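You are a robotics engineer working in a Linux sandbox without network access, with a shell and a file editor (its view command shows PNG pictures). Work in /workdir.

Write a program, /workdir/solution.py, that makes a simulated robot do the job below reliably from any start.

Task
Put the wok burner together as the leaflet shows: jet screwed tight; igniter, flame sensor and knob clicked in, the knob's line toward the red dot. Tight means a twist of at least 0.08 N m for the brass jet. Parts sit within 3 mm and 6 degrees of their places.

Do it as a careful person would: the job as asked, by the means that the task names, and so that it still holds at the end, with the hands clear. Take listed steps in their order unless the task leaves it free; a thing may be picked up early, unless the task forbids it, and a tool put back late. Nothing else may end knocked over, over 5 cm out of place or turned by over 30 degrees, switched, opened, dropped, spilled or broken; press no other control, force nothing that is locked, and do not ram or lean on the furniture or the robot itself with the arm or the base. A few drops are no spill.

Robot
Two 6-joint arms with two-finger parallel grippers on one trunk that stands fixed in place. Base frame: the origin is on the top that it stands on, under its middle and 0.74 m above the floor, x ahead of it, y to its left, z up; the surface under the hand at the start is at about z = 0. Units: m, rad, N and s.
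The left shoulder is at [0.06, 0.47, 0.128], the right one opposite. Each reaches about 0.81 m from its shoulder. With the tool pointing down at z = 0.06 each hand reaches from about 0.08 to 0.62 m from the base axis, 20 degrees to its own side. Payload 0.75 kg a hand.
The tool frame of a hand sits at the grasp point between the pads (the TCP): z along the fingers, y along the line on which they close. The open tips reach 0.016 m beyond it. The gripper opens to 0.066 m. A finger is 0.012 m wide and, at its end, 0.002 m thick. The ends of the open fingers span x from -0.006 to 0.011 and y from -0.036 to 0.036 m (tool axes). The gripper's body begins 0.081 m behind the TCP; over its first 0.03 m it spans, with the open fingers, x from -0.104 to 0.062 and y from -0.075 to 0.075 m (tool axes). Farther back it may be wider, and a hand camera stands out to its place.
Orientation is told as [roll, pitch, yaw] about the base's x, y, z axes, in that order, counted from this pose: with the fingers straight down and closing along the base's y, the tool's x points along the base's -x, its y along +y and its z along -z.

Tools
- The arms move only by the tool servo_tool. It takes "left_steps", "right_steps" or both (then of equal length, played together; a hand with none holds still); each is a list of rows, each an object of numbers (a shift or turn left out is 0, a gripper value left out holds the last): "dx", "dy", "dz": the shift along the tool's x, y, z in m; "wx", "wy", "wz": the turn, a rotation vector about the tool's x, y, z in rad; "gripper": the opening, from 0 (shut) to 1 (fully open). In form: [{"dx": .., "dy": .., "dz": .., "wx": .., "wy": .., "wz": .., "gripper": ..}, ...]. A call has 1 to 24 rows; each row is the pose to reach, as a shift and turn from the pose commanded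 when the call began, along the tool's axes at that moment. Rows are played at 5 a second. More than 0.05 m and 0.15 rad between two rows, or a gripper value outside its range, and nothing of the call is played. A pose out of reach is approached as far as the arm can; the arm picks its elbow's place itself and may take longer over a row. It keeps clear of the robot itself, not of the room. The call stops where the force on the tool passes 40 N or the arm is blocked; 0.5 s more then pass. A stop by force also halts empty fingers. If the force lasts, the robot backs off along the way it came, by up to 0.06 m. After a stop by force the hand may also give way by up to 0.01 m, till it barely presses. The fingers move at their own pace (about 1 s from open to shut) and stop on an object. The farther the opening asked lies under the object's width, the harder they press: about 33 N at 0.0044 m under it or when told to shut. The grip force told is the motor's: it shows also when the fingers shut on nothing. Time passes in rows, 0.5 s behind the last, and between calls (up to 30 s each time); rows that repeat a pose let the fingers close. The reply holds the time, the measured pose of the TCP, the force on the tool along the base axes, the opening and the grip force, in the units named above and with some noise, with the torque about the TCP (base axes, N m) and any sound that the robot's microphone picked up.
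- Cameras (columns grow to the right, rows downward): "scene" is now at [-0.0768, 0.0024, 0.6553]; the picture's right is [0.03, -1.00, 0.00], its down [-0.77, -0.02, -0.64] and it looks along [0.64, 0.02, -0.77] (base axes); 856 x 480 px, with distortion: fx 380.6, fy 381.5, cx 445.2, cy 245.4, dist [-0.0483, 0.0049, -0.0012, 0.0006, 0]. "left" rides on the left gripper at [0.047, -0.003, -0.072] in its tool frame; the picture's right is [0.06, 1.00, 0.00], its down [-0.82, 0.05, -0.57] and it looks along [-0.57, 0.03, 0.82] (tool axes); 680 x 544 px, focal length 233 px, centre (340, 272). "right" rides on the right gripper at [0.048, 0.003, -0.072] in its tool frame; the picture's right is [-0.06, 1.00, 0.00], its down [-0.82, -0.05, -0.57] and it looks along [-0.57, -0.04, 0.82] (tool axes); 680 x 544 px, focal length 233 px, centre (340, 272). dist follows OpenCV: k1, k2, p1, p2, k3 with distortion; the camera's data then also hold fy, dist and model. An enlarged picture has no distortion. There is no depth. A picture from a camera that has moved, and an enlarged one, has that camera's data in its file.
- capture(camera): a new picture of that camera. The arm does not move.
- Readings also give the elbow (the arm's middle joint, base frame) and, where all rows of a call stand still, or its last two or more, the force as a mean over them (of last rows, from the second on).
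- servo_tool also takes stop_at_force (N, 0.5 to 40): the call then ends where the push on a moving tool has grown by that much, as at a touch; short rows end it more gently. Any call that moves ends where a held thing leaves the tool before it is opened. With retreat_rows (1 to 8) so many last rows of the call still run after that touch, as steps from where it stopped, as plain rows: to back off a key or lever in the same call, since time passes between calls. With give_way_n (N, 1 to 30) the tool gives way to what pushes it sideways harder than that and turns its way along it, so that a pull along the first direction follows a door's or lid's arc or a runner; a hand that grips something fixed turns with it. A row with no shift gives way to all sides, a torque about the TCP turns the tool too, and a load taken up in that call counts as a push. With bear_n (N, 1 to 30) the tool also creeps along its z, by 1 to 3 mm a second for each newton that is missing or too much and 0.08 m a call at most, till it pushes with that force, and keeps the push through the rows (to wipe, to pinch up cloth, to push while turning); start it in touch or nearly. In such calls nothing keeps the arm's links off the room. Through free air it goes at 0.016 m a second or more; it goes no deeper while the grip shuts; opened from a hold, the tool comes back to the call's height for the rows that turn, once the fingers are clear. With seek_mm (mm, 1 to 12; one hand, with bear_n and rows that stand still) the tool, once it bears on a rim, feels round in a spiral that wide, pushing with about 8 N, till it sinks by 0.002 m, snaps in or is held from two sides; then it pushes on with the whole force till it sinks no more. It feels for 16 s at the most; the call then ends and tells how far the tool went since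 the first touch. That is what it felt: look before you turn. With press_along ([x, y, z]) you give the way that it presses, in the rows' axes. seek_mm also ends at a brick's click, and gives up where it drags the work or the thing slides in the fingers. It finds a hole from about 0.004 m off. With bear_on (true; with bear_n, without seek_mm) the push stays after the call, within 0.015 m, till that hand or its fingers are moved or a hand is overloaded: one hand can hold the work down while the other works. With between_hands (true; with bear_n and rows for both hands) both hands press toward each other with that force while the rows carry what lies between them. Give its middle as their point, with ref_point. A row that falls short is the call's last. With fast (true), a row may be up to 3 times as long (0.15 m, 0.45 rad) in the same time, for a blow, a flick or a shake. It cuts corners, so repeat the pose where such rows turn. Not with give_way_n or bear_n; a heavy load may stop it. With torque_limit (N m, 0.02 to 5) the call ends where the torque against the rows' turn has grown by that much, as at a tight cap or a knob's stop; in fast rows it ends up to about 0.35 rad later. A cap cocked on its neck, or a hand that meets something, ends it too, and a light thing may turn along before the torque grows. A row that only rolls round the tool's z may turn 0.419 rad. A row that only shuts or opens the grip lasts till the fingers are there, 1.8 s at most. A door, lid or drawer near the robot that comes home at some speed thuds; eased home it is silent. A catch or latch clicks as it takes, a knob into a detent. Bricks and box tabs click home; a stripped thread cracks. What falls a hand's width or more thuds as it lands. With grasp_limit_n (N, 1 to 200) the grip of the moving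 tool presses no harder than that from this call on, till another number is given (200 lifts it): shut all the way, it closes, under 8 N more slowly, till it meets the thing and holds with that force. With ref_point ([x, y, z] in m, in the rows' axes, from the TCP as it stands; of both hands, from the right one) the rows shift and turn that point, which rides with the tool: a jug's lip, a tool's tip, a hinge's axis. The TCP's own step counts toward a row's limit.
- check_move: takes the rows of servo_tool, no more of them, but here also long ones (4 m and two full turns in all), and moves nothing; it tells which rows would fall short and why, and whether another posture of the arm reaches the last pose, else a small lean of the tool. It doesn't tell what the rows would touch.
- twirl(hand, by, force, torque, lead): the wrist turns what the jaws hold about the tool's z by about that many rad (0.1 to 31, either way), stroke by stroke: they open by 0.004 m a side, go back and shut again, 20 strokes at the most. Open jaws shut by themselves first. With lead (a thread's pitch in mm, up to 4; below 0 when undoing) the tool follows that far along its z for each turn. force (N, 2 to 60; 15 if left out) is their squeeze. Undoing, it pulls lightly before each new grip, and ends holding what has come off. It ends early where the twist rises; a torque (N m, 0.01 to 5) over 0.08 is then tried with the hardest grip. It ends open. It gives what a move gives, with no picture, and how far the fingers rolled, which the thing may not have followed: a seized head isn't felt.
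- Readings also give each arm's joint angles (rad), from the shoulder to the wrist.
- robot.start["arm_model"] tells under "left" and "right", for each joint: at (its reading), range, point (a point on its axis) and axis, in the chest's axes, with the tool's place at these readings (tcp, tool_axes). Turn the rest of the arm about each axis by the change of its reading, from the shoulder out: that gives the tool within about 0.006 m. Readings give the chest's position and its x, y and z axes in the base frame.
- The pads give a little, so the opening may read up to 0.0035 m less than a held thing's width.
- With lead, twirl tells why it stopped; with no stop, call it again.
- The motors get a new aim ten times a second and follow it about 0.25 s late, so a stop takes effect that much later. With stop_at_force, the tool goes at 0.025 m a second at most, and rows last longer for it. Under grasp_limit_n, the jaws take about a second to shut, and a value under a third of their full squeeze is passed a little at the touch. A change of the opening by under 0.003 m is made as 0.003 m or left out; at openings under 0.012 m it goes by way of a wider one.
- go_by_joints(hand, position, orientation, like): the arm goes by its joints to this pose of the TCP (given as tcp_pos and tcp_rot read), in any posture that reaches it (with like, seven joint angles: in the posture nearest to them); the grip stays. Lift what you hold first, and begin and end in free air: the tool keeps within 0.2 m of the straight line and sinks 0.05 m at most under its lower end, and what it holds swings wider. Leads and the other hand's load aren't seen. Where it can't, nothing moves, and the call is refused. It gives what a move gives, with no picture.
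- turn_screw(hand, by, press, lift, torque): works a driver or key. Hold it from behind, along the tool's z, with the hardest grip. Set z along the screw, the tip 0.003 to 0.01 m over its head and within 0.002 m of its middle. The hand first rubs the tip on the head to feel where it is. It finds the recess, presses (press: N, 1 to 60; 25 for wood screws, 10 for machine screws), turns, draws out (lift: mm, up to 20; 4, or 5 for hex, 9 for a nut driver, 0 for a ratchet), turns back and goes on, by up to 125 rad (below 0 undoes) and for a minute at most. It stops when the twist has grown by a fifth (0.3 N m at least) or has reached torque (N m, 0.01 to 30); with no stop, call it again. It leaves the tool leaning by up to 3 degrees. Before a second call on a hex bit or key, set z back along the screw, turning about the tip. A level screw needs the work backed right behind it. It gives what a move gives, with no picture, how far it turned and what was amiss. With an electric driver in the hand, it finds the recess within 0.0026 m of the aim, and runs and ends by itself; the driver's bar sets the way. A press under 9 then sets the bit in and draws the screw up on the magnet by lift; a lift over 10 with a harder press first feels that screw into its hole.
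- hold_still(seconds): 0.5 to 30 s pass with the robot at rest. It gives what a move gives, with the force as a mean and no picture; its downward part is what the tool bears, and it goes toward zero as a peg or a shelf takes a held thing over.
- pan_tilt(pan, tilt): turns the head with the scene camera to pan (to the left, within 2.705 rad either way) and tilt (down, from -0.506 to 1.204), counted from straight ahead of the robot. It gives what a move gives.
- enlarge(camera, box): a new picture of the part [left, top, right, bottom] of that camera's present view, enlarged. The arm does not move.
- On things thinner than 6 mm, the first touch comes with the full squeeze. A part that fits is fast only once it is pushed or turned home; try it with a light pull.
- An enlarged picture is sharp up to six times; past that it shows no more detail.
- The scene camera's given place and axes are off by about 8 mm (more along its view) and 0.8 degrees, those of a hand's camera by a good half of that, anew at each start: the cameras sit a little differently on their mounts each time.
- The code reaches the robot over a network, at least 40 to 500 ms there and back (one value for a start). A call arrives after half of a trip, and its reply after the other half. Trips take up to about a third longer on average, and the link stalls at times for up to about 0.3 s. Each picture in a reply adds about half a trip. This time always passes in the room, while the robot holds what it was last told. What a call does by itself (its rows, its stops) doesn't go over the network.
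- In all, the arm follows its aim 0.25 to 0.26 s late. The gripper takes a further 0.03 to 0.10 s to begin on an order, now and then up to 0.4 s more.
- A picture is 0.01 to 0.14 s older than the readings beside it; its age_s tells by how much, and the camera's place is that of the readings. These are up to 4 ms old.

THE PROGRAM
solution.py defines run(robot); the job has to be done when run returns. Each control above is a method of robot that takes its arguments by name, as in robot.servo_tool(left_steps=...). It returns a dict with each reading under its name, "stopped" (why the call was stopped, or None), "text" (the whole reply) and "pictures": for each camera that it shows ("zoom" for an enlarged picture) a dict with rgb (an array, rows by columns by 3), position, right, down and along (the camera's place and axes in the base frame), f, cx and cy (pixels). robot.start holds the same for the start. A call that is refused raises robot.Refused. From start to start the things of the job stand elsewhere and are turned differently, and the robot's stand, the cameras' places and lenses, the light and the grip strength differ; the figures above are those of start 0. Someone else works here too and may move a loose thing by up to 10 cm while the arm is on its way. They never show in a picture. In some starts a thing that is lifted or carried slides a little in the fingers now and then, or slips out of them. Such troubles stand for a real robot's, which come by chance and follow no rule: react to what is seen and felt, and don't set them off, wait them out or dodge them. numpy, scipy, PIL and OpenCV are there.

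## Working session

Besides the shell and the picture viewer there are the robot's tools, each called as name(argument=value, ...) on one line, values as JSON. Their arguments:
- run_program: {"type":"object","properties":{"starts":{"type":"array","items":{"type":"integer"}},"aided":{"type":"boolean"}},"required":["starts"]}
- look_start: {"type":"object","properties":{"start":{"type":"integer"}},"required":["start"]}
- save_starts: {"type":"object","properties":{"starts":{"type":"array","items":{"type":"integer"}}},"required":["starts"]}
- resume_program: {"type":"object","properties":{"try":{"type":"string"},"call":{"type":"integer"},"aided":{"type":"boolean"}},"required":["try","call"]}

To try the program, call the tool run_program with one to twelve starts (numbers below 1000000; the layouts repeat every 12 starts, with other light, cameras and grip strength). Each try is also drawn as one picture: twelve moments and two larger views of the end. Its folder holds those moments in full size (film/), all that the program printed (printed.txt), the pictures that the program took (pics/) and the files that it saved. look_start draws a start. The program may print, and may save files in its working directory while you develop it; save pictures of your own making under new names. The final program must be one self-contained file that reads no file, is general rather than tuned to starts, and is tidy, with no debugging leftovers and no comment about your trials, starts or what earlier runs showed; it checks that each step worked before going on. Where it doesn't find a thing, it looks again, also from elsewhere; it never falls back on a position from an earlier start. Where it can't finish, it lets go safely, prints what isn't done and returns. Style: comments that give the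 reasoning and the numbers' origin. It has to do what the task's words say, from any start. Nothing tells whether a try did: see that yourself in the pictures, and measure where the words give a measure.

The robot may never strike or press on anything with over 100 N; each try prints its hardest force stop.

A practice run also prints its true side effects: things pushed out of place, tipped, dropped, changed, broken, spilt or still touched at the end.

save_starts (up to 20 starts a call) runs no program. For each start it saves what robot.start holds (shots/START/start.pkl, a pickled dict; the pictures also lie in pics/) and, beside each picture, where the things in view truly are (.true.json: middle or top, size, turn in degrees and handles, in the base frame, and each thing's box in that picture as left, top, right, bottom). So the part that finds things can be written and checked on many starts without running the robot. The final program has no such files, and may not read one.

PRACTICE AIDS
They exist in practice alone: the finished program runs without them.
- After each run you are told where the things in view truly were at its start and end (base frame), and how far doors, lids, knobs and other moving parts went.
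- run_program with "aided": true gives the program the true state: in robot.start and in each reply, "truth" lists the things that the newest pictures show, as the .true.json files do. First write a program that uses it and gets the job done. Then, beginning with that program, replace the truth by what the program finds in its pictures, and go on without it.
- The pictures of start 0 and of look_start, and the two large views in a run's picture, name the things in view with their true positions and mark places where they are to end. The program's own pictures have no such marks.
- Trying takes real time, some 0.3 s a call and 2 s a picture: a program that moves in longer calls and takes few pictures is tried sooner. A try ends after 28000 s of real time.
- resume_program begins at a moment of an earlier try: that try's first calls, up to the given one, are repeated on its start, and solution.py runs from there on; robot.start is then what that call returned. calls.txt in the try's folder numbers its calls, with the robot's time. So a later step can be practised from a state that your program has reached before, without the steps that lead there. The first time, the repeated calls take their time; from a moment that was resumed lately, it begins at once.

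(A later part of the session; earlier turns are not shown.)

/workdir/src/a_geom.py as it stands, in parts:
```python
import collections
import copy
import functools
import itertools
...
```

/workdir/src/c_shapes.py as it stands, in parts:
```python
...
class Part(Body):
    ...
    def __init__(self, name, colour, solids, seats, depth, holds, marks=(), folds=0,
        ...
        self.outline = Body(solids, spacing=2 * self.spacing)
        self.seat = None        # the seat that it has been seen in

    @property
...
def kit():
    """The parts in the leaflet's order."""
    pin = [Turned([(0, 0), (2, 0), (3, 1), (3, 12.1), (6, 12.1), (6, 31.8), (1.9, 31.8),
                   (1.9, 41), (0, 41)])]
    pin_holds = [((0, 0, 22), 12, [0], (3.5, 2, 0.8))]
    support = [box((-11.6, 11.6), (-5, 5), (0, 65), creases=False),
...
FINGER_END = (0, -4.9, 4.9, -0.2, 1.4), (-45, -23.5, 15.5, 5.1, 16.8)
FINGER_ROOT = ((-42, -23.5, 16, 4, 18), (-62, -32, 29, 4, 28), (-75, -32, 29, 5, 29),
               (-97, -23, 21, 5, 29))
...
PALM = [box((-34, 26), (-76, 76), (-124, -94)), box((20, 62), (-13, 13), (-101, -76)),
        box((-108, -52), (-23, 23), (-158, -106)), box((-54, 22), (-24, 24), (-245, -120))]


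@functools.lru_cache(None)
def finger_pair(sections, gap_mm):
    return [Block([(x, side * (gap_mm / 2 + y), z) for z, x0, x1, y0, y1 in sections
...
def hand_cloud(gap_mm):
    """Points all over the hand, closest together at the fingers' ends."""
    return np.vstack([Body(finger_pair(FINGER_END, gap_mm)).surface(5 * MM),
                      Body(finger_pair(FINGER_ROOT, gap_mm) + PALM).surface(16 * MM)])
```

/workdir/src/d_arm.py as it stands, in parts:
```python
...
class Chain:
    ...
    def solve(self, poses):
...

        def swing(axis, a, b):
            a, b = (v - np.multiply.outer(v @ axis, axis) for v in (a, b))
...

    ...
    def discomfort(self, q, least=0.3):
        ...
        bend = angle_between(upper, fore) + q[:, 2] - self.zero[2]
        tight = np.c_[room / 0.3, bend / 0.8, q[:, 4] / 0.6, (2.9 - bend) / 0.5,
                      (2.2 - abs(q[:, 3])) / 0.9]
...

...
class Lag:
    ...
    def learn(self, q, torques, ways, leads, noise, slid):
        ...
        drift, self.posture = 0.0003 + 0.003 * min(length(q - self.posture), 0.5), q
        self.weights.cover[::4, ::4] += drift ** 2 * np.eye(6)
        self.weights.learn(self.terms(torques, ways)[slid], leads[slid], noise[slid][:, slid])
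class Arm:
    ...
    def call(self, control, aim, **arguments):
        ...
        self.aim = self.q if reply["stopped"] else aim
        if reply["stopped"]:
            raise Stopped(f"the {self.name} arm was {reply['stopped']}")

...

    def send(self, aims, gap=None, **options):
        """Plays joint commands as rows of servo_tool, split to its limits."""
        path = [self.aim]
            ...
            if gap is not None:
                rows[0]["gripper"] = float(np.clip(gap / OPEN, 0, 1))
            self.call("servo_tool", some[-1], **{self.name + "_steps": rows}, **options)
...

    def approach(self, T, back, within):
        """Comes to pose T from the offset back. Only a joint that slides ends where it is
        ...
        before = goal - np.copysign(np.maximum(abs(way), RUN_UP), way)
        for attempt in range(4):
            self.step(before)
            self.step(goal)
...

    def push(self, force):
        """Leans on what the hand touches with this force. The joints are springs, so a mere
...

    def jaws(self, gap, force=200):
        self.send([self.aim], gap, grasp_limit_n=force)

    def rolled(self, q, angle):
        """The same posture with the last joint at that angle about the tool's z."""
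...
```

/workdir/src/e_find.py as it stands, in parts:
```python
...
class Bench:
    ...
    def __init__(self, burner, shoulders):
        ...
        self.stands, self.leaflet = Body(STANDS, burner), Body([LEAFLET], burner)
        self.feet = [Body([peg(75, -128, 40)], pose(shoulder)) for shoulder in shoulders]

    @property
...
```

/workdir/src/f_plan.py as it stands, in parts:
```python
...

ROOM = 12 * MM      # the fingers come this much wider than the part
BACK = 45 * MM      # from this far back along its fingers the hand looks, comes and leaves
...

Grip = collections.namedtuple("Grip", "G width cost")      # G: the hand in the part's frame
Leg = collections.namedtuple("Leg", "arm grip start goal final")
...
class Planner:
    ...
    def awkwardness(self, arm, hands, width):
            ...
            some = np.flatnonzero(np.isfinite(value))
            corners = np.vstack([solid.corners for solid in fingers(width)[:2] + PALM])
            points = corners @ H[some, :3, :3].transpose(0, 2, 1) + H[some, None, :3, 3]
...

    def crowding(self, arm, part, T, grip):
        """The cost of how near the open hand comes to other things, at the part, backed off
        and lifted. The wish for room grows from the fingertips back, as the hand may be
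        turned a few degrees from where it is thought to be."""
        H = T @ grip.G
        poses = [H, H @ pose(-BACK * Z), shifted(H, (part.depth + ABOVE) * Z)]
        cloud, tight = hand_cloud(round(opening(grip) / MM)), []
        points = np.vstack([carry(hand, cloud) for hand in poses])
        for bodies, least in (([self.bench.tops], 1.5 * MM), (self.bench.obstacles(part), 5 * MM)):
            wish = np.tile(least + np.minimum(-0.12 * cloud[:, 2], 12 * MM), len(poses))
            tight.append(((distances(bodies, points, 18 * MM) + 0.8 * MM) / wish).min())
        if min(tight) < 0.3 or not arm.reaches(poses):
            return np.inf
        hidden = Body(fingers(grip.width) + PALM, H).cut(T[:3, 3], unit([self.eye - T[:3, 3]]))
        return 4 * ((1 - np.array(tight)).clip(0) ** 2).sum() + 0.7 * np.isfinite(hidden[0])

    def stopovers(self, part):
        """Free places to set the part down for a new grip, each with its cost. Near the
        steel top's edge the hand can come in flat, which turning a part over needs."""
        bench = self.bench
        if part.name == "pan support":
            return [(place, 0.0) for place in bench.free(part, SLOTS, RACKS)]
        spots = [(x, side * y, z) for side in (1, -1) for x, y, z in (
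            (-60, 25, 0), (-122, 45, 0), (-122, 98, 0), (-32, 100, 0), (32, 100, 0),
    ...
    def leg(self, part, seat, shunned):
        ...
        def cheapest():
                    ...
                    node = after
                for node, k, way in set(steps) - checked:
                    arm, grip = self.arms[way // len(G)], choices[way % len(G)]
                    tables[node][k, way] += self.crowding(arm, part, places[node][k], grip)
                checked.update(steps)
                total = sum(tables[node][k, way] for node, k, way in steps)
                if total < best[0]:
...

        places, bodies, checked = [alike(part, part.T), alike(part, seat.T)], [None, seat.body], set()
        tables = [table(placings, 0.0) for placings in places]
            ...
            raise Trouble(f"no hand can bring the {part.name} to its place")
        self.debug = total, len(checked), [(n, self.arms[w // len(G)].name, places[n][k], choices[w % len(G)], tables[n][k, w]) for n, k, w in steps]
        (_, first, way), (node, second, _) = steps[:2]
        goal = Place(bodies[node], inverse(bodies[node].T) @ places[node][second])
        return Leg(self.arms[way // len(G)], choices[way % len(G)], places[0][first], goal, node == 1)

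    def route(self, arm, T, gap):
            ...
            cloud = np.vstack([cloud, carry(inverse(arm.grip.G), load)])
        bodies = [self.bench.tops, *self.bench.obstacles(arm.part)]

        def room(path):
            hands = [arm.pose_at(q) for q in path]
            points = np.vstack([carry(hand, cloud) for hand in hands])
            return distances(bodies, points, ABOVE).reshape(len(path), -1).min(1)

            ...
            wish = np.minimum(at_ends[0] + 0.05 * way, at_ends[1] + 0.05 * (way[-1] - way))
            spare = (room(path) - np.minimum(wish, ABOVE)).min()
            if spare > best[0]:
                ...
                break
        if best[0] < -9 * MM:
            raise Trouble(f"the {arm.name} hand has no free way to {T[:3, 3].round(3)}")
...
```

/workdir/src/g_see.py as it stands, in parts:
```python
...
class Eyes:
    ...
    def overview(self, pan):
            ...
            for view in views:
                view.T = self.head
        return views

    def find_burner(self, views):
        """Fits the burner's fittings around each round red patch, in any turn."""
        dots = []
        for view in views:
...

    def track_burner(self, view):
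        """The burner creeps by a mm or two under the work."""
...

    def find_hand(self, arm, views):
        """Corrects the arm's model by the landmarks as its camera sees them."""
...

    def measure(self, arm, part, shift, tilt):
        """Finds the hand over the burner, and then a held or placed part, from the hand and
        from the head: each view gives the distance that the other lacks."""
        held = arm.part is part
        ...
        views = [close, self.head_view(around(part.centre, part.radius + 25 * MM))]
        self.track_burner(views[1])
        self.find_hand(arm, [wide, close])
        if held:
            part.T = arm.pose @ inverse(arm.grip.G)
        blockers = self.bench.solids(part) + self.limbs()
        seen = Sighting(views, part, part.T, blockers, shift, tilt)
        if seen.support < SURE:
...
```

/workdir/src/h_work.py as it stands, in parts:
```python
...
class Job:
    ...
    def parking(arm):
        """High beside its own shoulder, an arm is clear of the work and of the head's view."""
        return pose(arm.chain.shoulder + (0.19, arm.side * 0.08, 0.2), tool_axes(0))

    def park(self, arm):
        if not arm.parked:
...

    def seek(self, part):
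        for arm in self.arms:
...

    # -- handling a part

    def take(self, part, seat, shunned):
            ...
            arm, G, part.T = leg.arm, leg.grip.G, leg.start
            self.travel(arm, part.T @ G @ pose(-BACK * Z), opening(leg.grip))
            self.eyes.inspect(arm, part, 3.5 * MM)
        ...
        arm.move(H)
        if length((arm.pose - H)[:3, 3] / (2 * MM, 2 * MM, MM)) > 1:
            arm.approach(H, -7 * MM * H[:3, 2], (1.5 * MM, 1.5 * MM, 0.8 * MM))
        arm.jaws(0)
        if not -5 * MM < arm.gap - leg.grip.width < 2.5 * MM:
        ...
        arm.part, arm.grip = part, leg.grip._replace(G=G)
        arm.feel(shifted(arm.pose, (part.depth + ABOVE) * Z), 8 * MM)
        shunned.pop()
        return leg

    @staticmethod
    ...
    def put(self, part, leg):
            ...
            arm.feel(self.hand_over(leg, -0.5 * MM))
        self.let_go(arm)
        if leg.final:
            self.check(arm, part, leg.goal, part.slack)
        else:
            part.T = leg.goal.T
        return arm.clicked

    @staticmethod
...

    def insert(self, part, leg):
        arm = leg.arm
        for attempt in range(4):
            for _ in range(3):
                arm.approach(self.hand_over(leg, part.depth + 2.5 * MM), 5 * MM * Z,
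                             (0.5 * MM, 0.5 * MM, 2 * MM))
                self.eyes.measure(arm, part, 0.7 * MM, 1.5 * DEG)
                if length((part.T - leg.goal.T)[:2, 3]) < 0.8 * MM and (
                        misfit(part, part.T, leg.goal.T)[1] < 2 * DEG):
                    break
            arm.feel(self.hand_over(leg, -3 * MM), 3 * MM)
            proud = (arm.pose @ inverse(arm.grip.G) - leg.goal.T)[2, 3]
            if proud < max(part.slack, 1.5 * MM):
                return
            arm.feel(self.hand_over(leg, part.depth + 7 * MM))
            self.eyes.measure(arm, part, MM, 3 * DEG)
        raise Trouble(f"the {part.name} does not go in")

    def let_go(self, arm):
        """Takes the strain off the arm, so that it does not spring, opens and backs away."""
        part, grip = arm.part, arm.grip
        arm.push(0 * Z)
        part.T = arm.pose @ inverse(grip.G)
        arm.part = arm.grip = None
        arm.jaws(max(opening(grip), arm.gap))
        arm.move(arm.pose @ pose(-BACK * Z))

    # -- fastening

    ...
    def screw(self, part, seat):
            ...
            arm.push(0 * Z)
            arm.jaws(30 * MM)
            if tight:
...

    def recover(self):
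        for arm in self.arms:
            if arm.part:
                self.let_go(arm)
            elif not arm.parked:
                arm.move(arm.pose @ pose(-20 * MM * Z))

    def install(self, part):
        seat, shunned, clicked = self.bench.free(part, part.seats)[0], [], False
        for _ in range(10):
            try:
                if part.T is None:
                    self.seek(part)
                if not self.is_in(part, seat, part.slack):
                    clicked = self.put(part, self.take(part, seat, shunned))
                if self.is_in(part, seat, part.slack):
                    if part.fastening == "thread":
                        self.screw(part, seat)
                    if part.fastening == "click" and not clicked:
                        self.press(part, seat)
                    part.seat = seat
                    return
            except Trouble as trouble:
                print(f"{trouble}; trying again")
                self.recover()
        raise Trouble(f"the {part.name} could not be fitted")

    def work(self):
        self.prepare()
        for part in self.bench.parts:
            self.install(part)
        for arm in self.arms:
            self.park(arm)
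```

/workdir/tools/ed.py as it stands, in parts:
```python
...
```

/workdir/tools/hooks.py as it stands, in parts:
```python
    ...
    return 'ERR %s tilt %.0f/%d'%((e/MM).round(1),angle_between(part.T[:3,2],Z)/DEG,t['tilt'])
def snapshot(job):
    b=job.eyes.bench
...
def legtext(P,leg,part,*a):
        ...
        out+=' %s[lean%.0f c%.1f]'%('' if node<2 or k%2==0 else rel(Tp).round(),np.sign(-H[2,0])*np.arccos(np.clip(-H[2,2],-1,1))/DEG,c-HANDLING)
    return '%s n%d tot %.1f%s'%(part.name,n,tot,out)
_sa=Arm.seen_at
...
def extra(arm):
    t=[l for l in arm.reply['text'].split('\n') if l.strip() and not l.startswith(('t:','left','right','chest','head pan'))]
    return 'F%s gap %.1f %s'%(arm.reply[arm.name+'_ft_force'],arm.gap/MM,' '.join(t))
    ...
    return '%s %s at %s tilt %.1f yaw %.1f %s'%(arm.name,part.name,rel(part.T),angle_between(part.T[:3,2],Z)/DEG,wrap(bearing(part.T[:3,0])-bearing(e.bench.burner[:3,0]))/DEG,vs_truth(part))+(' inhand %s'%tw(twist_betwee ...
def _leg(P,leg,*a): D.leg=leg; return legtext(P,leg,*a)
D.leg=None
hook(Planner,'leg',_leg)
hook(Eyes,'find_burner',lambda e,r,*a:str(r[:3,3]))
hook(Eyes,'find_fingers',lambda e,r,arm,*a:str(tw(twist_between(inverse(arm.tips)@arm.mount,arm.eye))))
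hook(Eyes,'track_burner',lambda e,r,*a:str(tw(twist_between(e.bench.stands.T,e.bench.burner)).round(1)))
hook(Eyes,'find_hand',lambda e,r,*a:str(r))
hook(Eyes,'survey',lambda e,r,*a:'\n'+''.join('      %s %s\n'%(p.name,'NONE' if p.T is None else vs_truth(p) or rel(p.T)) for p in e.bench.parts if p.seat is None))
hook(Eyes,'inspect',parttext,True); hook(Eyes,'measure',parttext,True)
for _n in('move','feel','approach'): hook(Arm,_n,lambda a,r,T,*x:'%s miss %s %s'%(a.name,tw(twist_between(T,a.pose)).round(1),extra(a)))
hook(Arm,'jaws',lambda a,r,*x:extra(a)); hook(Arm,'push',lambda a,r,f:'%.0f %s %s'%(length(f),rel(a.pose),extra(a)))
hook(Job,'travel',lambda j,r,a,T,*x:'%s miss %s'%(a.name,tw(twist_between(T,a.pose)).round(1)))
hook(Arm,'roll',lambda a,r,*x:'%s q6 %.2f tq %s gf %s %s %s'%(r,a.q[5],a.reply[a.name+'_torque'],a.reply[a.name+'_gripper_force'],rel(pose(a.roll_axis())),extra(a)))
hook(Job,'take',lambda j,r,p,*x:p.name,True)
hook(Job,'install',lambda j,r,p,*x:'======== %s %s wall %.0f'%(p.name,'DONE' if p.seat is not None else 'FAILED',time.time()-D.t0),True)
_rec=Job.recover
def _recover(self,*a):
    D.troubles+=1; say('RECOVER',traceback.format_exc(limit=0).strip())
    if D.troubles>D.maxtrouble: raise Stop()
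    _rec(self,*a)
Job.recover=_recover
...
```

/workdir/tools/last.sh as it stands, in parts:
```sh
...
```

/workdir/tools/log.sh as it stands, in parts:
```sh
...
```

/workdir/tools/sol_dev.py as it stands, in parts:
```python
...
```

```bash
cd /workdir; cp tools/sol_dev.py solution.py; cat > /tmp/e.py <<'EOF'
import sys; sys.path.insert(0,'/workdir/tools')
from ed import *
# shapes
sub('c','''(6, 12.1), (6, 31.8), (1.9, 31.8),
                   (1.9, 41), (0, 41)])]
    pin_holds = [((0, 0, 22), 12, [0], (3.5, 2, 0.8))]''','''(6, 12.1), (6, 31), (5, 32), (1.9, 32),
                   (1.9, 41), (1, 41.8), (0, 41.8)])]
    pin_holds = [((0, 0, 22), 12, [0], (3.5, 2, 0.6)), *(((0, 0, z), 12, [0], [2]) for z in (15, 29))]''')
sub('c','''    return np.vstack([Body(finger_pair(FINGER_END, gap_mm)).surface(5 * MM),
''','''    return np.vstack([Body(finger_pair(FINGER_END, gap_mm)).surface(5 * MM),
                      Body(finger_pair(FINGER_PAD, gap_mm)).surface(3 * MM),
''')
sub('c','''FINGER_ROOT = (''','''FINGER_PAD = (1, -6, 6, 0, 1.6), (-12, -9.9, 7.7, 1.2, 5.5)     # as felt: 1 mm more than is seen
FINGER_ROOT = (''')
sub('c','''@functools.lru_cache(None)
def finger_pair''','''# The room around an arm's foot that the robot keeps the hands out of, from the shoulder.
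FOOT = Turned([(0, -128), (107, -128), (107, -28), (78, 40), (0, 40)])


@functools.lru_cache(None)
def finger_pair''')
sub('c','''(-245, -120))]


# The room''','''(-245, -120))]
# The room''')
sub('e','Body([peg(75, -128, 40)], pose(shoulder))','Body([FOOT], pose(shoulder))')
# arm
sub('d','bend / 0.8,','(bend - 0.25) / 0.65,')
sub('d','self.weights.cover[::4, ::4] += drift ** 2 * np.eye(6)','self.weights.cover[::2, ::2] += drift ** 2 * np.eye(12)')
sub('d','''    def send(self, aims, gap=None, **options):
        """Plays joint commands as rows of servo_tool, split to its limits."""''','''    def send(self, aims, gap=None, when=0, **options):
        """Plays joint commands as rows of servo_tool, split to its limits. The fingers go
        to the gap from the row numbered when."""''')
sub('d','rows[0]["gripper"]','rows[when]["gripper"]')
between('d','    def push(self, force):','    def swing(','''    def push(self, force, **options):
        """Leans on what the hand touches with this force. The joints are springs, so a mere
        shift of the command would push sideways as well."""
        torques = self.chain.jacobian(self.q, self.pose[:3, 3])[:3].T @ force
        self.ways = np.clip(torques / STIFFNESS / 0.005, -1, 1)
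        aim = self.q + torques / STIFFNESS + self.lag.lead(self.chain.gravity(self.q), self.ways)
        self.send([(self.aim + aim) / 2, aim, aim], **options)

    def jaws(self, gap, force=200):
        """Takes the strain off the arm first, so that it neither springs nor drags."""
        self.push(0 * Z, gap=gap, when=-1, grasp_limit_n=force)

''')
s=open('/workdir/src/d_arm.py').read(); i=s.rindex('    def jaws('); j=s.index('    def rolled'); open('/workdir/src/d_arm.py','w').write(s[:i]+s[j:])
sub('d','''    def approach(self, T, back, within):''','''    def approach(self, T, back, within, attempts=4):''')
sub('d','''        for attempt in range(4):
            self.step(before)''','''        for attempt in range(attempts):
            self.step(before)''')
# planner
between('f','ROOM = 12','BACK =','''ROOMS = {12 * MM: 0, 7 * MM: 0.5, 4 * MM: 1.3}      # how much wider than a part the fingers open: cost
''')
between('f','Grip = collections','@functools','''# G: the hand in the part's frame. gaps: the fingers' opening before and after a carry.
Grip = collections.namedtuple("Grip", "G width cost gaps", defaults=[None])
Leg = collections.namedtuple("Leg", "arm grip start goal final")


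''')
sub('f','fingers(width)[:2] + PALM','finger_pair(FINGER_PAD, round(width / MM)) + PALM')
sub('f','''corners = np.vstack([solid.corners for solid in finger_pair(FINGER_PAD, round(width / MM)) + PALM])''','''solids = finger_pair(FINGER_PAD, round(width / MM)) + PALM
            corners = np.vstack([solid.corners for solid in solids])''')
between('f','    def crowding(','    def stopovers','''    def crowding(self, arm, part, T, grip):
        """The cost of how near the open hand comes to other things, at the part, backed off
        and lifted, and the best opening. The wish for room grows from the fingertips back,
        as the hand may be turned a few degrees from where it is thought to be."""
        H, best = T @ grip.G, (np.inf, None)
        poses = [H, H @ pose(-BACK * Z), shifted(H, (part.depth + ABOVE) * Z)]
        for room, cost in ROOMS.items():
            if cost >= best[0]:
                break
            gap = min(grip.width + room, OPEN)
            cloud, tight = hand_cloud(round(gap / MM)), []
            points = np.vstack([carry(hand, cloud) for hand in poses])
            for bodies, least in (([self.bench.tops], 1.5 * MM), (self.bench.obstacles(part), 4 * MM)):
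                wish = np.tile(least + np.minimum(-0.12 * cloud[:, 2], 12 * MM), len(poses))
                tight.append(((distances(bodies, points, 18 * MM) + 0.6 * MM) / wish).min())
            if min(tight) > 0.15:
                best = min(best, (cost + 5 * ((1 - np.array(tight)).clip(0) ** 2).sum(), gap))
        if best[1] is None or not arm.reaches(poses):
            return np.inf, None
        hidden = Body(fingers(grip.width) + PALM, H).cut(T[:3, 3], unit([self.eye - T[:3, 3]]))
        return best[0] + 0.7 * np.isfinite(hidden[0]), best[1]

''')
sub('f','''                for node, k, way in set(steps) - checked:''','''                for node, k, way in set(steps) - set(gaps):''')
sub('f','''                    tables[node][k, way] += self.crowding(arm, part, places[node][k], grip)
                checked.update(steps)
''','''                    cost, gaps[node, k, way] = self.crowding(arm, part, places[node][k], grip)
                    tables[node][k, way] += cost
''')
sub('f','places, bodies, checked = [alike(part, part.T), alike(part, seat.T)], [None, seat.body], set()','places, bodies, gaps = [alike(part, part.T), alike(part, seat.T)], [None, seat.body], {}')
sub('f','len(checked)','len(gaps)')
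sub('f','''        return Leg(self.arms[way // len(G)], choices[way % len(G)], places[0][first], goal, node == 1)''','''        grip = choices[way % len(G)]._replace(gaps=[gaps[step] for step in steps[:2]])
        return Leg(self.arms[way // len(G)], grip, places[0][first], goal, node == 1)''')
# see
sub('g','''    def measure(self, arm, part, shift, tilt):
        """Finds the hand over the burner, and then a held or placed part, from the hand and
        from the head: each view gives the distance that the other lacks."""''','''    def side_views(self, point):
        """The burner around a point, from the parked hands, which look at it from the sides."""
        views = []
        for arm in self.arms:
            if arm.parked:
                view = arm.view(around(0.7 * point + 0.3 * self.bench.burner[:3, 3], 0.1))
                fit = self.fit_landmarks([view], point, spread(6 * MM, 0.7 * DEG))
                view.T = inverse(fit.M) @ view.T
                views += [view] * (fit.support > 0.45 and fit.count > 100)
        return views

    def measure(self, arm, part, shift, tilt):
        """Finds the hand over the burner, and then a held or placed part with all three
        cameras: each view gives the distance that the others lack."""''')
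sub('g','''        blockers = self.bench.solids(part) + self.limbs()
        seen = Sighting''','''        views += self.side_views(part.centre)
        blockers = self.bench.solids(part) + self.limbs()
        seen = Sighting''')
# work
between('h','        """High beside its own','    def park(','''        """High before its own shoulder, an arm is clear of the work and of the head's view,
        and its camera faces the middle of the table."""
        return pose(arm.chain.shoulder + (0.23, -arm.side * 0.07, 0.21),
                    tool_axes(-arm.side * 75 * DEG, 36 * DEG))

''')
sub('h','opening(leg.grip))','leg.grip.gaps[0])')
between('h','        if length((arm.pose - H)','        arm.jaws(0)','''        within = np.array([1, 1, 0]) * (0.6 * MM + (arm.gap - leg.grip.width) / 8) + 1.2 * MM * Z
        if length((arm.pose - H)[:3, 3] / within) > 1:
            arm.approach(H, -12 * MM * H[:3, 2], within, 2)
''')
between('h','''        """Takes the strain off the arm, so that it does not''','    # -- fastening','''        part, grip = arm.part, arm.grip
        part.T = arm.pose @ inverse(grip.G)
        arm.part = arm.grip = None
        arm.jaws(grip.gaps[1])
        arm.move(arm.pose @ pose(-BACK * Z))

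''')
sub('h','''            arm.push(0 * Z)
            arm.jaws(30 * MM)''','''            arm.jaws(30 * MM)''')
sub('tools/hooks.py',"hook(Arm,'push',lambda a,r,f:'%.0f %s %s'%(length(f),rel(a.pose),extra(a)))","hook(Arm,'push',lambda a,r,f:'%.0f %s %s'%(length(f),rel(a.pose),extra(a)) if f.any() else None)")
sub('tools/hooks.py',"return '%s n%d tot %.1f%s'%(part.name,n,tot,out)","return '%s n%d tot %.1f room %s%s'%(part.name,n,tot,((np.array(leg.grip.gaps)-leg.grip.width)/MM).round(),out)")
sub('tools/hooks.py',"'chest','head pan'","'chest','head pan','stops so far'")
EOF
python3 /tmp/e.py; cat > tools/plans.py <<'EOF'
# dev: plans for all layouts from logged overviews
__name__='x'; exec(open('/workdir/tools/replay.py').read())
def layout(k):
    f='/tmp/layout%d.pkl'%k
    run=[os.path.basename(d) for d in sorted(glob.glob('/workdir/runs/*_start*')) if int(d.split('start')[-1])%12==k and os.path.exists(d+'/rec.pkl') and records(d) and records(d)[0][0]<80 and records(d)[0][0]>20][-1]
    rec=records('/workdir/runs/'+run)[0]
    job,_,_=setup(run,rec[1],(rec[2],)); return job
if len(sys.argv)>1:
  for k in map(int,sys.argv[1].split(',')):
    job=layout(k); print('LAYOUT',k); D.out=open('/dev/null','w')
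    for p in job.bench.parts:
        seat=job.bench.free(p,p.seats)[0]
        if len(sys.argv)<3 or any(w in p.name for w in sys.argv[2:]):
            t=time.time()
            try: leg=job.planner.leg(p,seat,[]); print('  ',legtext(job.planner,leg,p),'%.1fs'%(time.time()-t))
            except Trouble as e: print('  ',e)
        p.T=seat.T; p.seat=seat
EOF
python3 tools/plans.py 0,5,10 igniter sensor support knob bezel
```

```text
LAYOUT 0
   igniter n10 tot 5.0 room [12. 12.] | R th52 [lean-35 c0.8] [lean52 c1.2] 0.2s
   flame sensor n90 tot 4.3 room [12. 12.] | R th-38 [lean27 c0.5] [lean-38 c0.7] 0.9s
   pan support n22 tot 6.6 room [12. 12.] | R th-0 [lean0 c0.1] [-76. -76.   0.][lean0 c0.0] | L th-15 [lean-15 c0.4] [lean-15 c0.1] 0.3s
   pan support n8 tot 6.1 room [12. 12.] | R th-38 [lean-38 c0.7] [lean-38 c2.3] 0.1s
   pan support n2 tot 6.9 room [12. 12.] | R th-38 [lean-38 c0.9] [lean-38 c3.1] 0.1s
   pan support n2 tot 3.1 room [12. 12.] | R th-0 [lean0 c0.1] [lean0 c0.0] 0.0s
   bezel n67 tot 3.5 room [12. 12.] | R th-0 [lean0 c0.1] [lean0 c0.4] 0.8s
   knob n124 tot 4.0 room [12. 12.] | R th-7 [lean-8 c0.8] [lean-8 c0.2] 1.6s
LAYOUT 5
   igniter n29 tot 6.4 room [12. 12.] | R th60 [lean-39 c1.4] [lean60 c2.0] 3.1s
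   flame sensor n731 tot 13.4 room [ 4. 12.] | R th-112 [lean-29 c3.4] [-101.  -98.    6.][lean-23 c0.8] | R th45 [lean-45 c2.1] [lean45 c1.1] 10.1s
   pan support n18 tot 7.0 room [12. 12.] | R th7 [lean8 c0.2] [-76. -76.   0.][lean8 c0.0] | L th-15 [lean-15 c0.7] [lean-15 c0.1] 0.2s
   pan support n12 tot 7.6 room [12. 12.] | R th7 [lean8 c0.2] [-76. -76.   0.][lean8 c0.0] | L th-30 [lean-30 c0.5] [lean-30 c1.0] 0.2s
   pan support n4 tot 6.4 room [12. 12.] | R th-45 [lean-45 c1.0] [lean-45 c2.4] 0.1s
   pan support n6 tot 4.9 room [12. 12.] | R th-0 [lean0 c1.8] [lean0 c0.1] 0.1s
   bezel n36 tot 3.7 room [12. 12.] | R th7 [lean8 c0.3] [lean8 c0.4] 0.5s
   knob n128 tot 4.8 room [12. 12.] | R th-7 [lean-8 c0.7] [lean-8 c1.1] 1.3s
LAYOUT 10
   igniter n62 tot 7.9 room [ 4. 12.] | L th60 [lean-30 c3.1] [lean60 c1.8] 3.3s
   flame sensor n566 tot 9.7 room [12. 12.] | R th-98 [lean-19 c0.5] [-120. -182.  -39.][lean-8 c0.7] | R th52 [lean-38 c1.2] [lean52 c1.3] 8.6s
   pan support n20 tot 6.3 room [12. 12.] | R th-7 [lean-8 c0.0] [-76. -76.   0.][lean-8 c0.2] | L th-0 [lean0 c0.1] [lean0 c0.0] 0.2s
   pan support n14 tot 6.5 room [12. 12.] | R th-7 [lean-8 c0.1] [-76. -76.   0.][lean-8 c0.2] | L th-7 [lean-8 c0.1] [lean-8 c0.2] 0.2s
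   pan support n2 tot 5.6 room [12. 12.] | R th-38 [lean-38 c0.9] [lean-38 c1.7] 0.0s
   pan support n4 tot 6.3 room [12. 12.] | R th-0 [lean0 c0.8] [lean0 c2.5] 0.1s
   bezel n48 tot 4.7 room [12. 12.] | R th-15 [lean-15 c0.3] [lean-15 c1.4] 0.6s
   knob n331 tot 6.4 room [12. 12.] | R th-7 [lean-7 c0.1] [-245.  -40.  -57.][lean-8 c0.1] | L th-0 [lean0 c0.1] [lean0 c0.1] 5.1s
```

```bash
cd /workdir; cat > /tmp/t.py <<'EOF'
import sys; sys.argv=sys.argv[:1]
exec(open('/workdir/tools/plans.py').read())
for k in (0,5,7):
    job=layout(k); D.out=open('/dev/null','w'); b=job.bench
    for p in b.parts[:9]: p.seat=b.free(p,p.seats)[0]; p.T=p.seat.T
    print('L',k)
    for p in b.parts[9:13]:
        for s in SLOTS[1:3]:
            leg=job.planner.leg(p,Place(b.fittings,s),[]); print(rel(p.T)[1],(s[:2,3]/MM).round(),legtext(job.planner,leg,p)[12:],leg.arm.solve(leg.start@leg.grip.G).round(1),leg.arm.solve(leg.goal.T@leg.grip.G).round(1))
c=job.arms[0].chain; print(angle_between(c.points[2] - c.shoulder, c.points[4] - c.points[2])-c.zero[2])
EOF
python3 /tmp/t.py; ls runs/021_start127/film | head -20
```

```text
L 0
-370.0 [76. 76.] n10 tot 6.8 room [12. 12.] | R th-0 [lean0 c0.1] [-76. -76.   0.][lean0 c0.0] | L th-23 [lean-23 c0.3] [lean-23 c0.3] [ 0.4  0.3  1.7 -0.   1.1 -2.7] [ 1.1  0.5  1.1 -0.   1.5  0.4]
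-370.0 [ 76. -76.] n2 tot 6.9 room [12. 12.] | R th-38 [lean-38 c0.8] [lean-38 c3.1] [0.  0.3 1.9 0.8 1.  1.2] [ 0.9  0.4  1.6 -0.2  0.5 -2.9]
-310.0 [76. 76.] n8 tot 6.1 room [12. 12.] | R th-38 [lean-38 c0.7] [lean-38 c2.3] [ 0.7  0.1  2.1 -0.9  0.5 -1.7] [ 1.1  0.9  0.7 -0.2  1.  -2.8]
-310.0 [ 76. -76.] n18 tot 7.2 room [12. 12.] | R th-0 [lean0 c0.1] [-76. -76.   0.][lean0 c0.0] | L th30 [lean30 c0.5] [lean30 c0.5] [ 0.5  0.3  1.6 -0.   1.2 -2.6] [ 1.1  0.5  1.1 -0.   1.5  0.4]
-250.0 [76. 76.] n10 tot 5.9 room [12. 12.] | R th-38 [lean-38 c0.6] [lean-38 c2.3] [ 0.8  0.2  2.  -0.9  0.7 -1.7] [ 1.1  0.9  0.7 -0.2  1.  -2.8]
-250.0 [ 76. -76.] n14 tot 7.2 room [12. 12.] | R th-0 [lean0 c0.1] [-76. -76.   0.][lean0 c0.0] | L th30 [lean30 c0.5] [lean30 c0.5] [ 0.6  0.4  1.5 -0.   1.2 -2.5] [ 1.1  0.5  1.1 -0.   1.5  0.4]
-190.0 [76. 76.] n10 tot 5.9 room [12. 12.] | R th-38 [lean-38 c0.6] [lean-38 c2.3] [ 0.9  0.4  1.8 -0.8  0.8 -1.7] [ 1.1  0.9  0.7 -0.2  1.  -2.8]
-190.0 [ 76. -76.] n10 tot 7.1 room [12. 12.] | R th-0 [lean0 c0.1] [-76. -76.   0.][lean0 c0.0] | L th30 [lean30 c0.5] [lean30 c0.5] [ 0.7  0.6  1.2 -0.   1.3 -2.4] [ 1.1  0.5  1.1 -0.   1.5  0.4]
L 5
-370.0 [76. 76.] n10 tot 7.7 room [12. 12.] | R th7 [lean8 c0.2] [-76. -76.   0.][lean8 c0.0] | L th-30 [lean-30 c0.5] [lean-30 c1.0] [ 0.3  0.4  1.5  0.1  1.4 -2.8] [1.  0.5 1.2 0.  1.3 0.3]
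-370.0 [ 76. -76.] n4 tot 6.4 room [12. 12.] | R th-45 [lean-45 c1.0] [lean-45 c2.4] [-0.   0.4  1.8  0.9  1.2  1.1] [ 0.8  0.4  1.6 -0.1  0.4 -2.9]
-310.0 [76. 76.] n12 tot 7.6 room [12. 12.] | R th7 [lean8 c0.2] [-76. -76.   0.][lean8 c0.0] | L th-30 [lean-30 c0.5] [lean-30 c1.0] [ 0.4  0.5  1.3  0.1  1.5 -2.7] [1.  0.5 1.2 0.  1.3 0.3]
-310.0 [ 76. -76.] n14 tot 8.2 room [12. 12.] | R th7 [lean8 c0.2] [-76. -76.   0.][lean8 c0.0] | L th38 [lean38 c1.2] [lean38 c0.7] [ 0.4  0.5  1.3  0.1  1.5 -2.7] [1.  0.5 1.2 0.  1.3 0.3]
-250.0 [76. 76.] n14 tot 7.7 room [12. 12.] | R th-0 [lean0 c0.1] [-76. -76.   0.][lean0 c0.1] | L th-30 [lean-30 c0.5] [lean-30 c1.0] [ 0.5  0.5  1.3  0.1  1.4 -2.6] [1.  0.6 1.  0.1 1.5 0.3]
-250.0 [ 76. -76.] n14 tot 8.2 room [12. 12.] | R th-0 [lean0 c0.1] [-76. -76.   0.][lean0 c0.1] | L th38 [lean38 c1.2] [lean38 c0.7] [ 0.5  0.5  1.3  0.1  1.4 -2.6] [1.  0.6 1.  0.1 1.5 0.3]
-190.0 [76. 76.] n18 tot 9.4 room [12. 12.] | R th-0 [lean0 c1.8] [-76. -76.   0.][lean0 c0.1] | L th-30 [lean-30 c0.5] [lean-30 c1.0] [ 0.6  0.7  1.   0.1  1.5 -2.5] [1.  0.6 1.  0.1 1.5 0.3]
-190.0 [ 76. -76.] n21 tot 9.9 room [12. 12.] | R th-0 [lean0 c1.8] [-76. -76.   0.][lean0 c0.1] | L th38 [lean38 c1.2] [lean38 c0.7] [ 0.6  0.7  1.   0.1  1.5 -2.5] [1.  0.6 1.  0.1 1.5 0.3]
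L 7
-370.0 [76. 76.] n4 tot 7.0 room [12. 12.] | R th45 [lean45 c0.8] [lean45 c3.2] [ 0.6 -0.   2.3 -1.3  0.5  1.8] [ 1.1  0.9  0.7 -0.4  0.8  0.5]
-370.0 [ 76. -76.] n6 tot 6.2 room [12. 12.] | R th23 [lean23 c0.8] [lean23 c2.3] [ 0.3  0.4  1.5  0.1  1.5 -2.8] [ 0.8  0.9  0.6  0.3  1.6 -1.5]
-310.0 [76. 76.] n10 tot 7.0 room [12. 12.] | R th45 [lean45 c0.8] [lean45 c3.2] [ 0.8  0.1  2.2 -1.2  0.6  1.8] [ 1.1  0.9  0.7 -0.4  0.8  0.5]
-310.0 [ 76. -76.] n6 tot 5.7 room [12. 12.] | R th23 [lean23 c0.3] [lean23 c2.3] [ 0.4  0.5  1.3  0.1  1.6 -2.7] [ 0.8  0.9  0.6  0.3  1.6 -1.5]
-250.0 [76. 76.] n10 tot 7.0 room [12. 12.] | R th45 [lean45 c0.8] [lean45 c3.2] [ 0.9  0.2  2.  -1.1  0.7  1.7] [ 1.1  0.9  0.7 -0.4  0.8  0.5]
-250.0 [ 76. -76.] n18 tot 7.0 room [12. 12.] | R th-0 [lean0 c0.1] [-76. -76.   0.][lean0 c0.0] | L th30 [lean30 c0.4] [lean30 c0.4] [ 0.6  0.4  1.5 -0.1  1.2 -2.4] [ 1.1  0.6  1.1 -0.1  1.5  0.4]
-190.0 [76. 76.] n10 tot 7.0 room [12. 12.] | R th45 [lean45 c0.8] [lean45 c3.2] [ 1.   0.4  1.8 -1.1  0.8  1.7] [ 1.1  0.9  0.7 -0.4  0.8  0.5]
-190.0 [ 76. -76.] n16 tot 7.0 room [12. 12.] | R th-0 [lean0 c0.1] [-76. -76.   0.][lean0 c0.0] | L th30 [lean30 c0.4] [lean30 c0.4] [ 0.7  0.6  1.3 -0.1  1.3 -2.4] [ 1.1  0.6  1.1 -0.1  1.5  0.4]
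-0.19596084425525573
00_0s.png
01_38s.png
02_62s.png
03_100s.png
04_125s.png
05_191s.png
06_238s.png
07_333s.png
08_409s.png
09_571s.png
10_668s.png
11_778s.png
```

View /workdir/runs/021_start127/film.png

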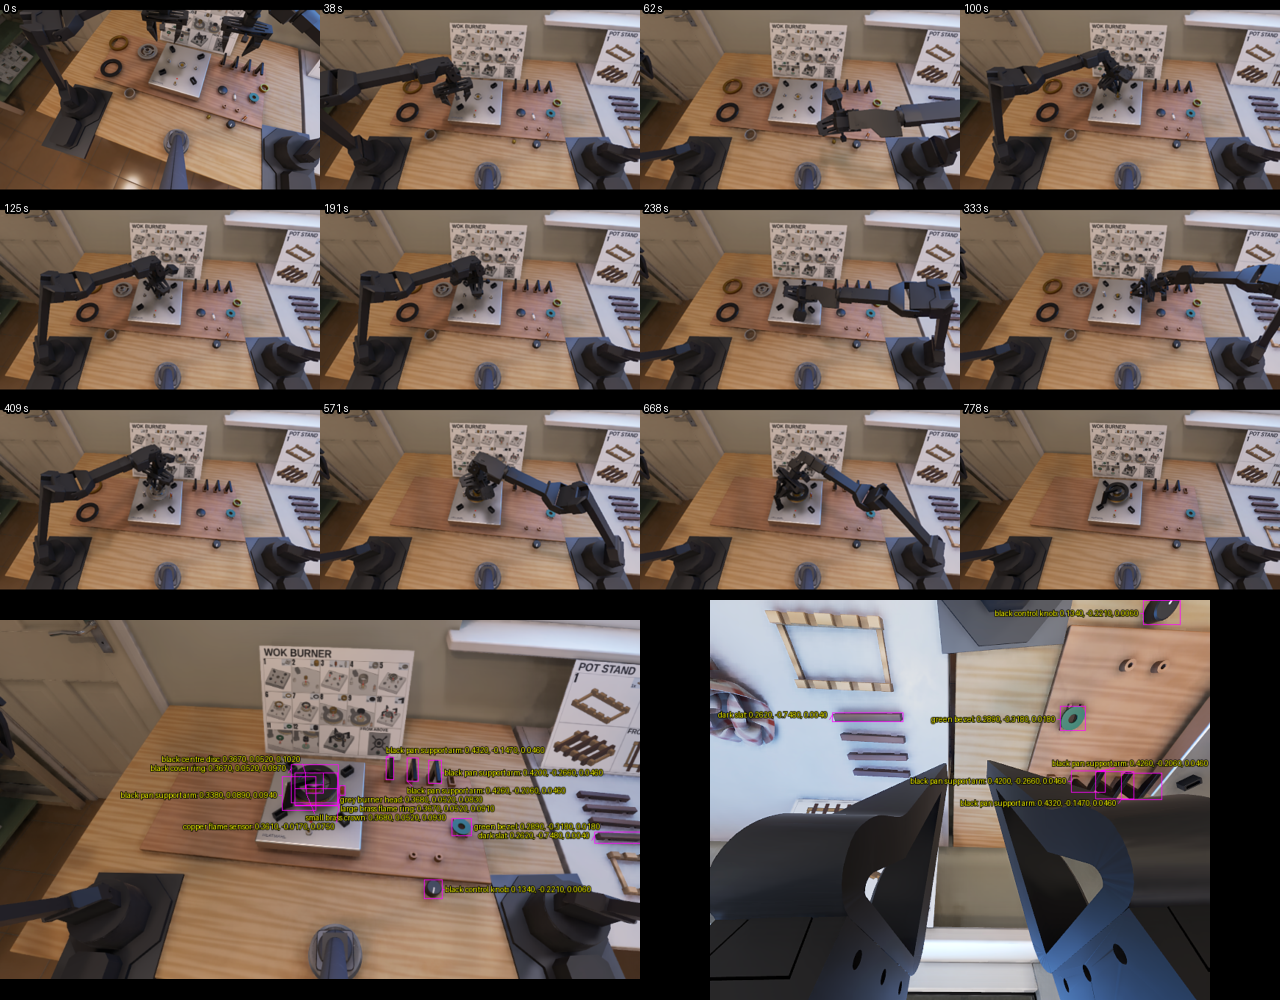

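```bash
cd /workdir; cat > /tmp/e.py <<'EOF'
import sys; sys.path.insert(0,'/workdir/tools')
from ed import *
sub('c','''(78, 40), (0, 40)])
''','''(78, 40), (0, 40)])
MAST = peg(90, 0, 600, (-110, 0))       # and that around the head's mast, in the base frame
''')
sub('e','''for shoulder in shoulders]
''','''for shoulder in shoulders] + [Body([MAST], pose())]
''')
sub('f','''        bodies = [self.bench.tops, *self.bench.obstacles(arm.part)]
''','''        bodies = [self.bench.tops, *self.bench.obstacles(arm.part)]
        berth = ABOVE if arm.part else 2 * ABOVE
''')
sub('f','points, ABOVE).reshape','points, berth).reshape')
sub('f','np.minimum(wish, ABOVE)','np.minimum(wish, berth)')
sub('f','if best[0] < -9 * MM:','if best[0] < -0.6 * berth:')
sub('g','''                view.T = self.head
        return views
''','''                view.T = self.head
        elif not self.track_burner(views):
            self.bench.move_burner(self.find_burner(views))
            self.track_burner(views)
        return views
''')
between('g','    def track_burner','    def find_hand','''    def track_burner(self, views):
        """Follows the burner, which creeps by a mm or two under the work; tells if it could."""
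        burner = self.bench.burner
        fit = self.fit_landmarks(views, burner[:3, 3],
                                 spread((1.5 * MM, 1.5 * MM, 0.01 * MM), 0.002 * DEG, 0.5 * DEG))
        seen = fit.support > 0.45 and fit.count > 60
        if seen:
            self.bench.move_burner(fit.M @ burner)
        return seen

''')
sub('g','''        self.track_burner(views[1])
        self.find_hand(arm, [wide, close])
''','''        if not any([self.track_burner(views[1:]), self.find_hand(arm, [wide, close])]):
            self.overview(self.pan)
            raise Trouble("the burner is not where it was seen")
''')
between('h','    def seek(self','    # -- handling','''    def look_around(self):
        """Someone may have moved things since the last look."""
        for arm in self.arms:
            self.park(arm)
        self.eyes.survey(self.eyes.overview(0.0), self.eyes.limbs())

    def seek(self, part):
        self.look_around()
        if part.T is None:
            raise Trouble(f"the {part.name} is nowhere to be seen")

''')
sub('h','''        arm.feel(shifted(arm.pose, (part.depth + ABOVE) * Z), 8 * MM)
        shunned.pop()
        return leg
''','''        return leg

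    def bring(self, part, seat, shunned):
        """Carries the part one leg of its way. If it won't go there, it is put back."""
        leg = self.take(part, seat, shunned)
        arm, origin, lift = leg.arm, leg.arm.pose, (part.depth + ABOVE) * Z
        arm.feel(shifted(origin, lift), 8 * MM)
        for _ in range(3):
            try:
                self.put(part, leg)
                shunned.pop()
                return
            except Trouble as trouble:
                if arm.part is None:
                    raise
                print(f"{trouble}; trying again")
                self.back_off(arm, lift)
        self.travel(arm, shifted(origin, lift))
        arm.approach(shifted(origin, lift - 12 * MM * Z), 5 * MM * Z, (MM, MM, 2 * MM))
        arm.feel(origin)
        self.let_go(arm, leg.grip.gaps[0])
''')
sub('h','''        self.let_go(arm)
        if leg.final:
''','''        self.let_go(arm, leg.grip.gaps[1])
        part.fast = arm.clicked and part.fastening == "click"
        if leg.final:
''')
sub('h','''        return arm.clicked
''','')
between('h','    def let_go(','    # -- fastening','''    def let_go(self, arm, gap):
        arm.part.T = arm.pose @ inverse(arm.grip.G)
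        arm.part = arm.grip = None
        arm.jaws(gap)
        self.back_off(arm, -BACK * arm.pose[:3, 2])

    @staticmethod
    def back_off(arm, way):
        for share in (1, 0.6, 0.3):
            goal = shifted(arm.pose, share * way)
            if arm.reaches([goal]):
                arm.move(goal)
                return

''')
between('h','    def recover(self','    def work(self','''    def recover(self):
        """Frees the hands. What is still held is lowered onto whatever lies under it."""
        for arm in self.arms:
            if arm.part:
                skin = carry(arm.pose @ inverse(arm.grip.G), arm.part.skin)
                drop = (skin[:, 2] - self.bench.heights(skin, arm.part)).min()
                with contextlib.suppress(Trouble):
                    arm.feel(shifted(arm.pose, -np.clip(drop, 0, 0.2) * Z), 5 * MM)
            with contextlib.suppress(Trouble):
                if arm.part:
                    self.let_go(arm, arm.grip.gaps[1])
                elif not arm.parked:
                    arm.jaws(arm.gap + 5 * MM)
                    self.back_off(arm, -20 * MM * arm.pose[:3, 2])

    def install(self, part):
        seat, shunned = self.bench.free(part, part.seats)[0], []
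        for attempt in range(12):
            try:
                if part.T is None or attempt == 0:
                    self.seek(part)
                if not self.is_in(part, seat, part.slack):
                    self.bring(part, seat, shunned)
                    continue
                if part.fastening and not part.fast:
                    {"thread": self.screw, "click": self.press}[part.fastening](part, seat)
                part.seat, part.fast = seat, True
                return
            except Trouble as trouble:
                print(f"{trouble}; trying again")
                self.recover()
        raise Trouble(f"the {part.name} could not be fitted")

''')
sub('a','import copy\n','import contextlib\nimport copy\n')
sub('c','''        self.seat = None        # the seat that it has been seen in
''','''        self.seat, self.fast = None, False      # the seat that it has been seen in; fastened?
''')
sub('d','''        if reply["stopped"]:
            raise Stopped''','''        if self.part and self.gap < 0.6 * self.grip.width:
            part, self.part, self.grip = self.part, None, None
            part.T = None
            raise Trouble(f"the {part.name} has slipped out of the {self.name} hand")
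        if reply["stopped"]:
            raise Stopped''')
between('h','    def insert(self','    def let_go(','''    def insert(self, part, leg):
        """Lines the part up just over its seat and lowers it. The lead-ins forgive about
        1 mm; after a miss, the aim goes round the seen place in steps of that size."""
        arm = leg.arm
        for attempt in range(5):
            aside = heading(2.4 * attempt) * max(attempt - 1, 0) ** 0.5 * 0.8 * MM
            for _ in range(3):
                arm.approach(shifted(self.hand_over(leg, part.depth + 3 * MM), aside), 5 * MM * Z,
                             (0.5 * MM, 0.5 * MM, 2 * MM))
                self.eyes.measure(arm, part, 0.7 * MM, 1.5 * DEG)
                if length((part.T - leg.goal.T)[:2, 3] - aside[:2]) < 0.8 * MM and (
                        misfit(part, part.T, leg.goal.T)[1] < 2 * DEG):
                    break
            arm.feel(shifted(self.hand_over(leg, -3 * MM), aside), 3 * MM)
            proud = (arm.pose @ inverse(arm.grip.G) - leg.goal.T)[2, 3]
            if proud < max(part.slack, 1.5 * MM):
                return
            arm.feel(self.hand_over(leg, part.depth + 7 * MM), 4 * MM)
            self.eyes.measure(arm, part, MM, 3 * DEG)
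        raise Trouble(f"the {part.name} does not go in")

''')
sub('tools/hooks.py',"hook(Eyes,'find_hand'","hook(Eyes,'side_views',lambda e,r,*a:str(len(r)))\nhook(Job,'put',lambda e,r,*a:'')\nhook(Eyes,'find_hand'")
sub('tools/hooks.py',"'\\n'+''.join('      %s %s\\n'%(p.name,'NONE' if p.T is None else vs_truth(p) or rel(p.T)) for p in e.bench.parts if p.seat is None))","'; '.join('%s %s'%(p.name,'NONE' if p.T is None else vs_truth(p)) for p in e.bench.parts if p.seat is None and (p.T is None or badly(p))))")
sub('tools/hooks.py',"def snapshot(job):","""def badly(part):
    t=truth_of(part)
    return t and D.base is not None and length((part.centre-D.job.bench.stands.T[:3,3])-(t['centre']-D.base))>4*MM
def snapshot(job):""")
sub('tools/log.sh','track_burner','track_burner\\|side_views')
EOF
python3 /tmp/e.py; sed -i 's/maxtrouble=2/maxtrouble=4/' solution.py; cp solution.py tools/sol_dev.py; cat > tools/sum.sh <<'EOF'
#!/bin/bash
for d in ${@:-$(/workdir/tools/last.sh)}; do echo "$(basename $d): done $(grep -c DONE $d/out.txt), calls/t $(tail -1 $d/out.txt | cut -c1-10) $(grep '====' $d/out.txt | tail -1 | sed 's/.*======== //' | cut -c1-36)"; grep -h "RECOVER\| put .*!!\|survey [a-z]" $d/out.txt | sed 's/<run_path>.//; s/ [01]\.[0-9]*\/[0-9]*//g; s/; the commanded pose.*//' | cut -c1-${W:-170}; done
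EOF
chmod +x tools/sum.sh; python3 -c "exec(open('solution.py').read())"; python3 tools/plans.py 10 igniter
```

```text
LAYOUT 10
   igniter n62 tot 7.9 room [ 4. 12.] | L th60 [lean-30 c3.1] [lean60 c1.8] 3.2s
```

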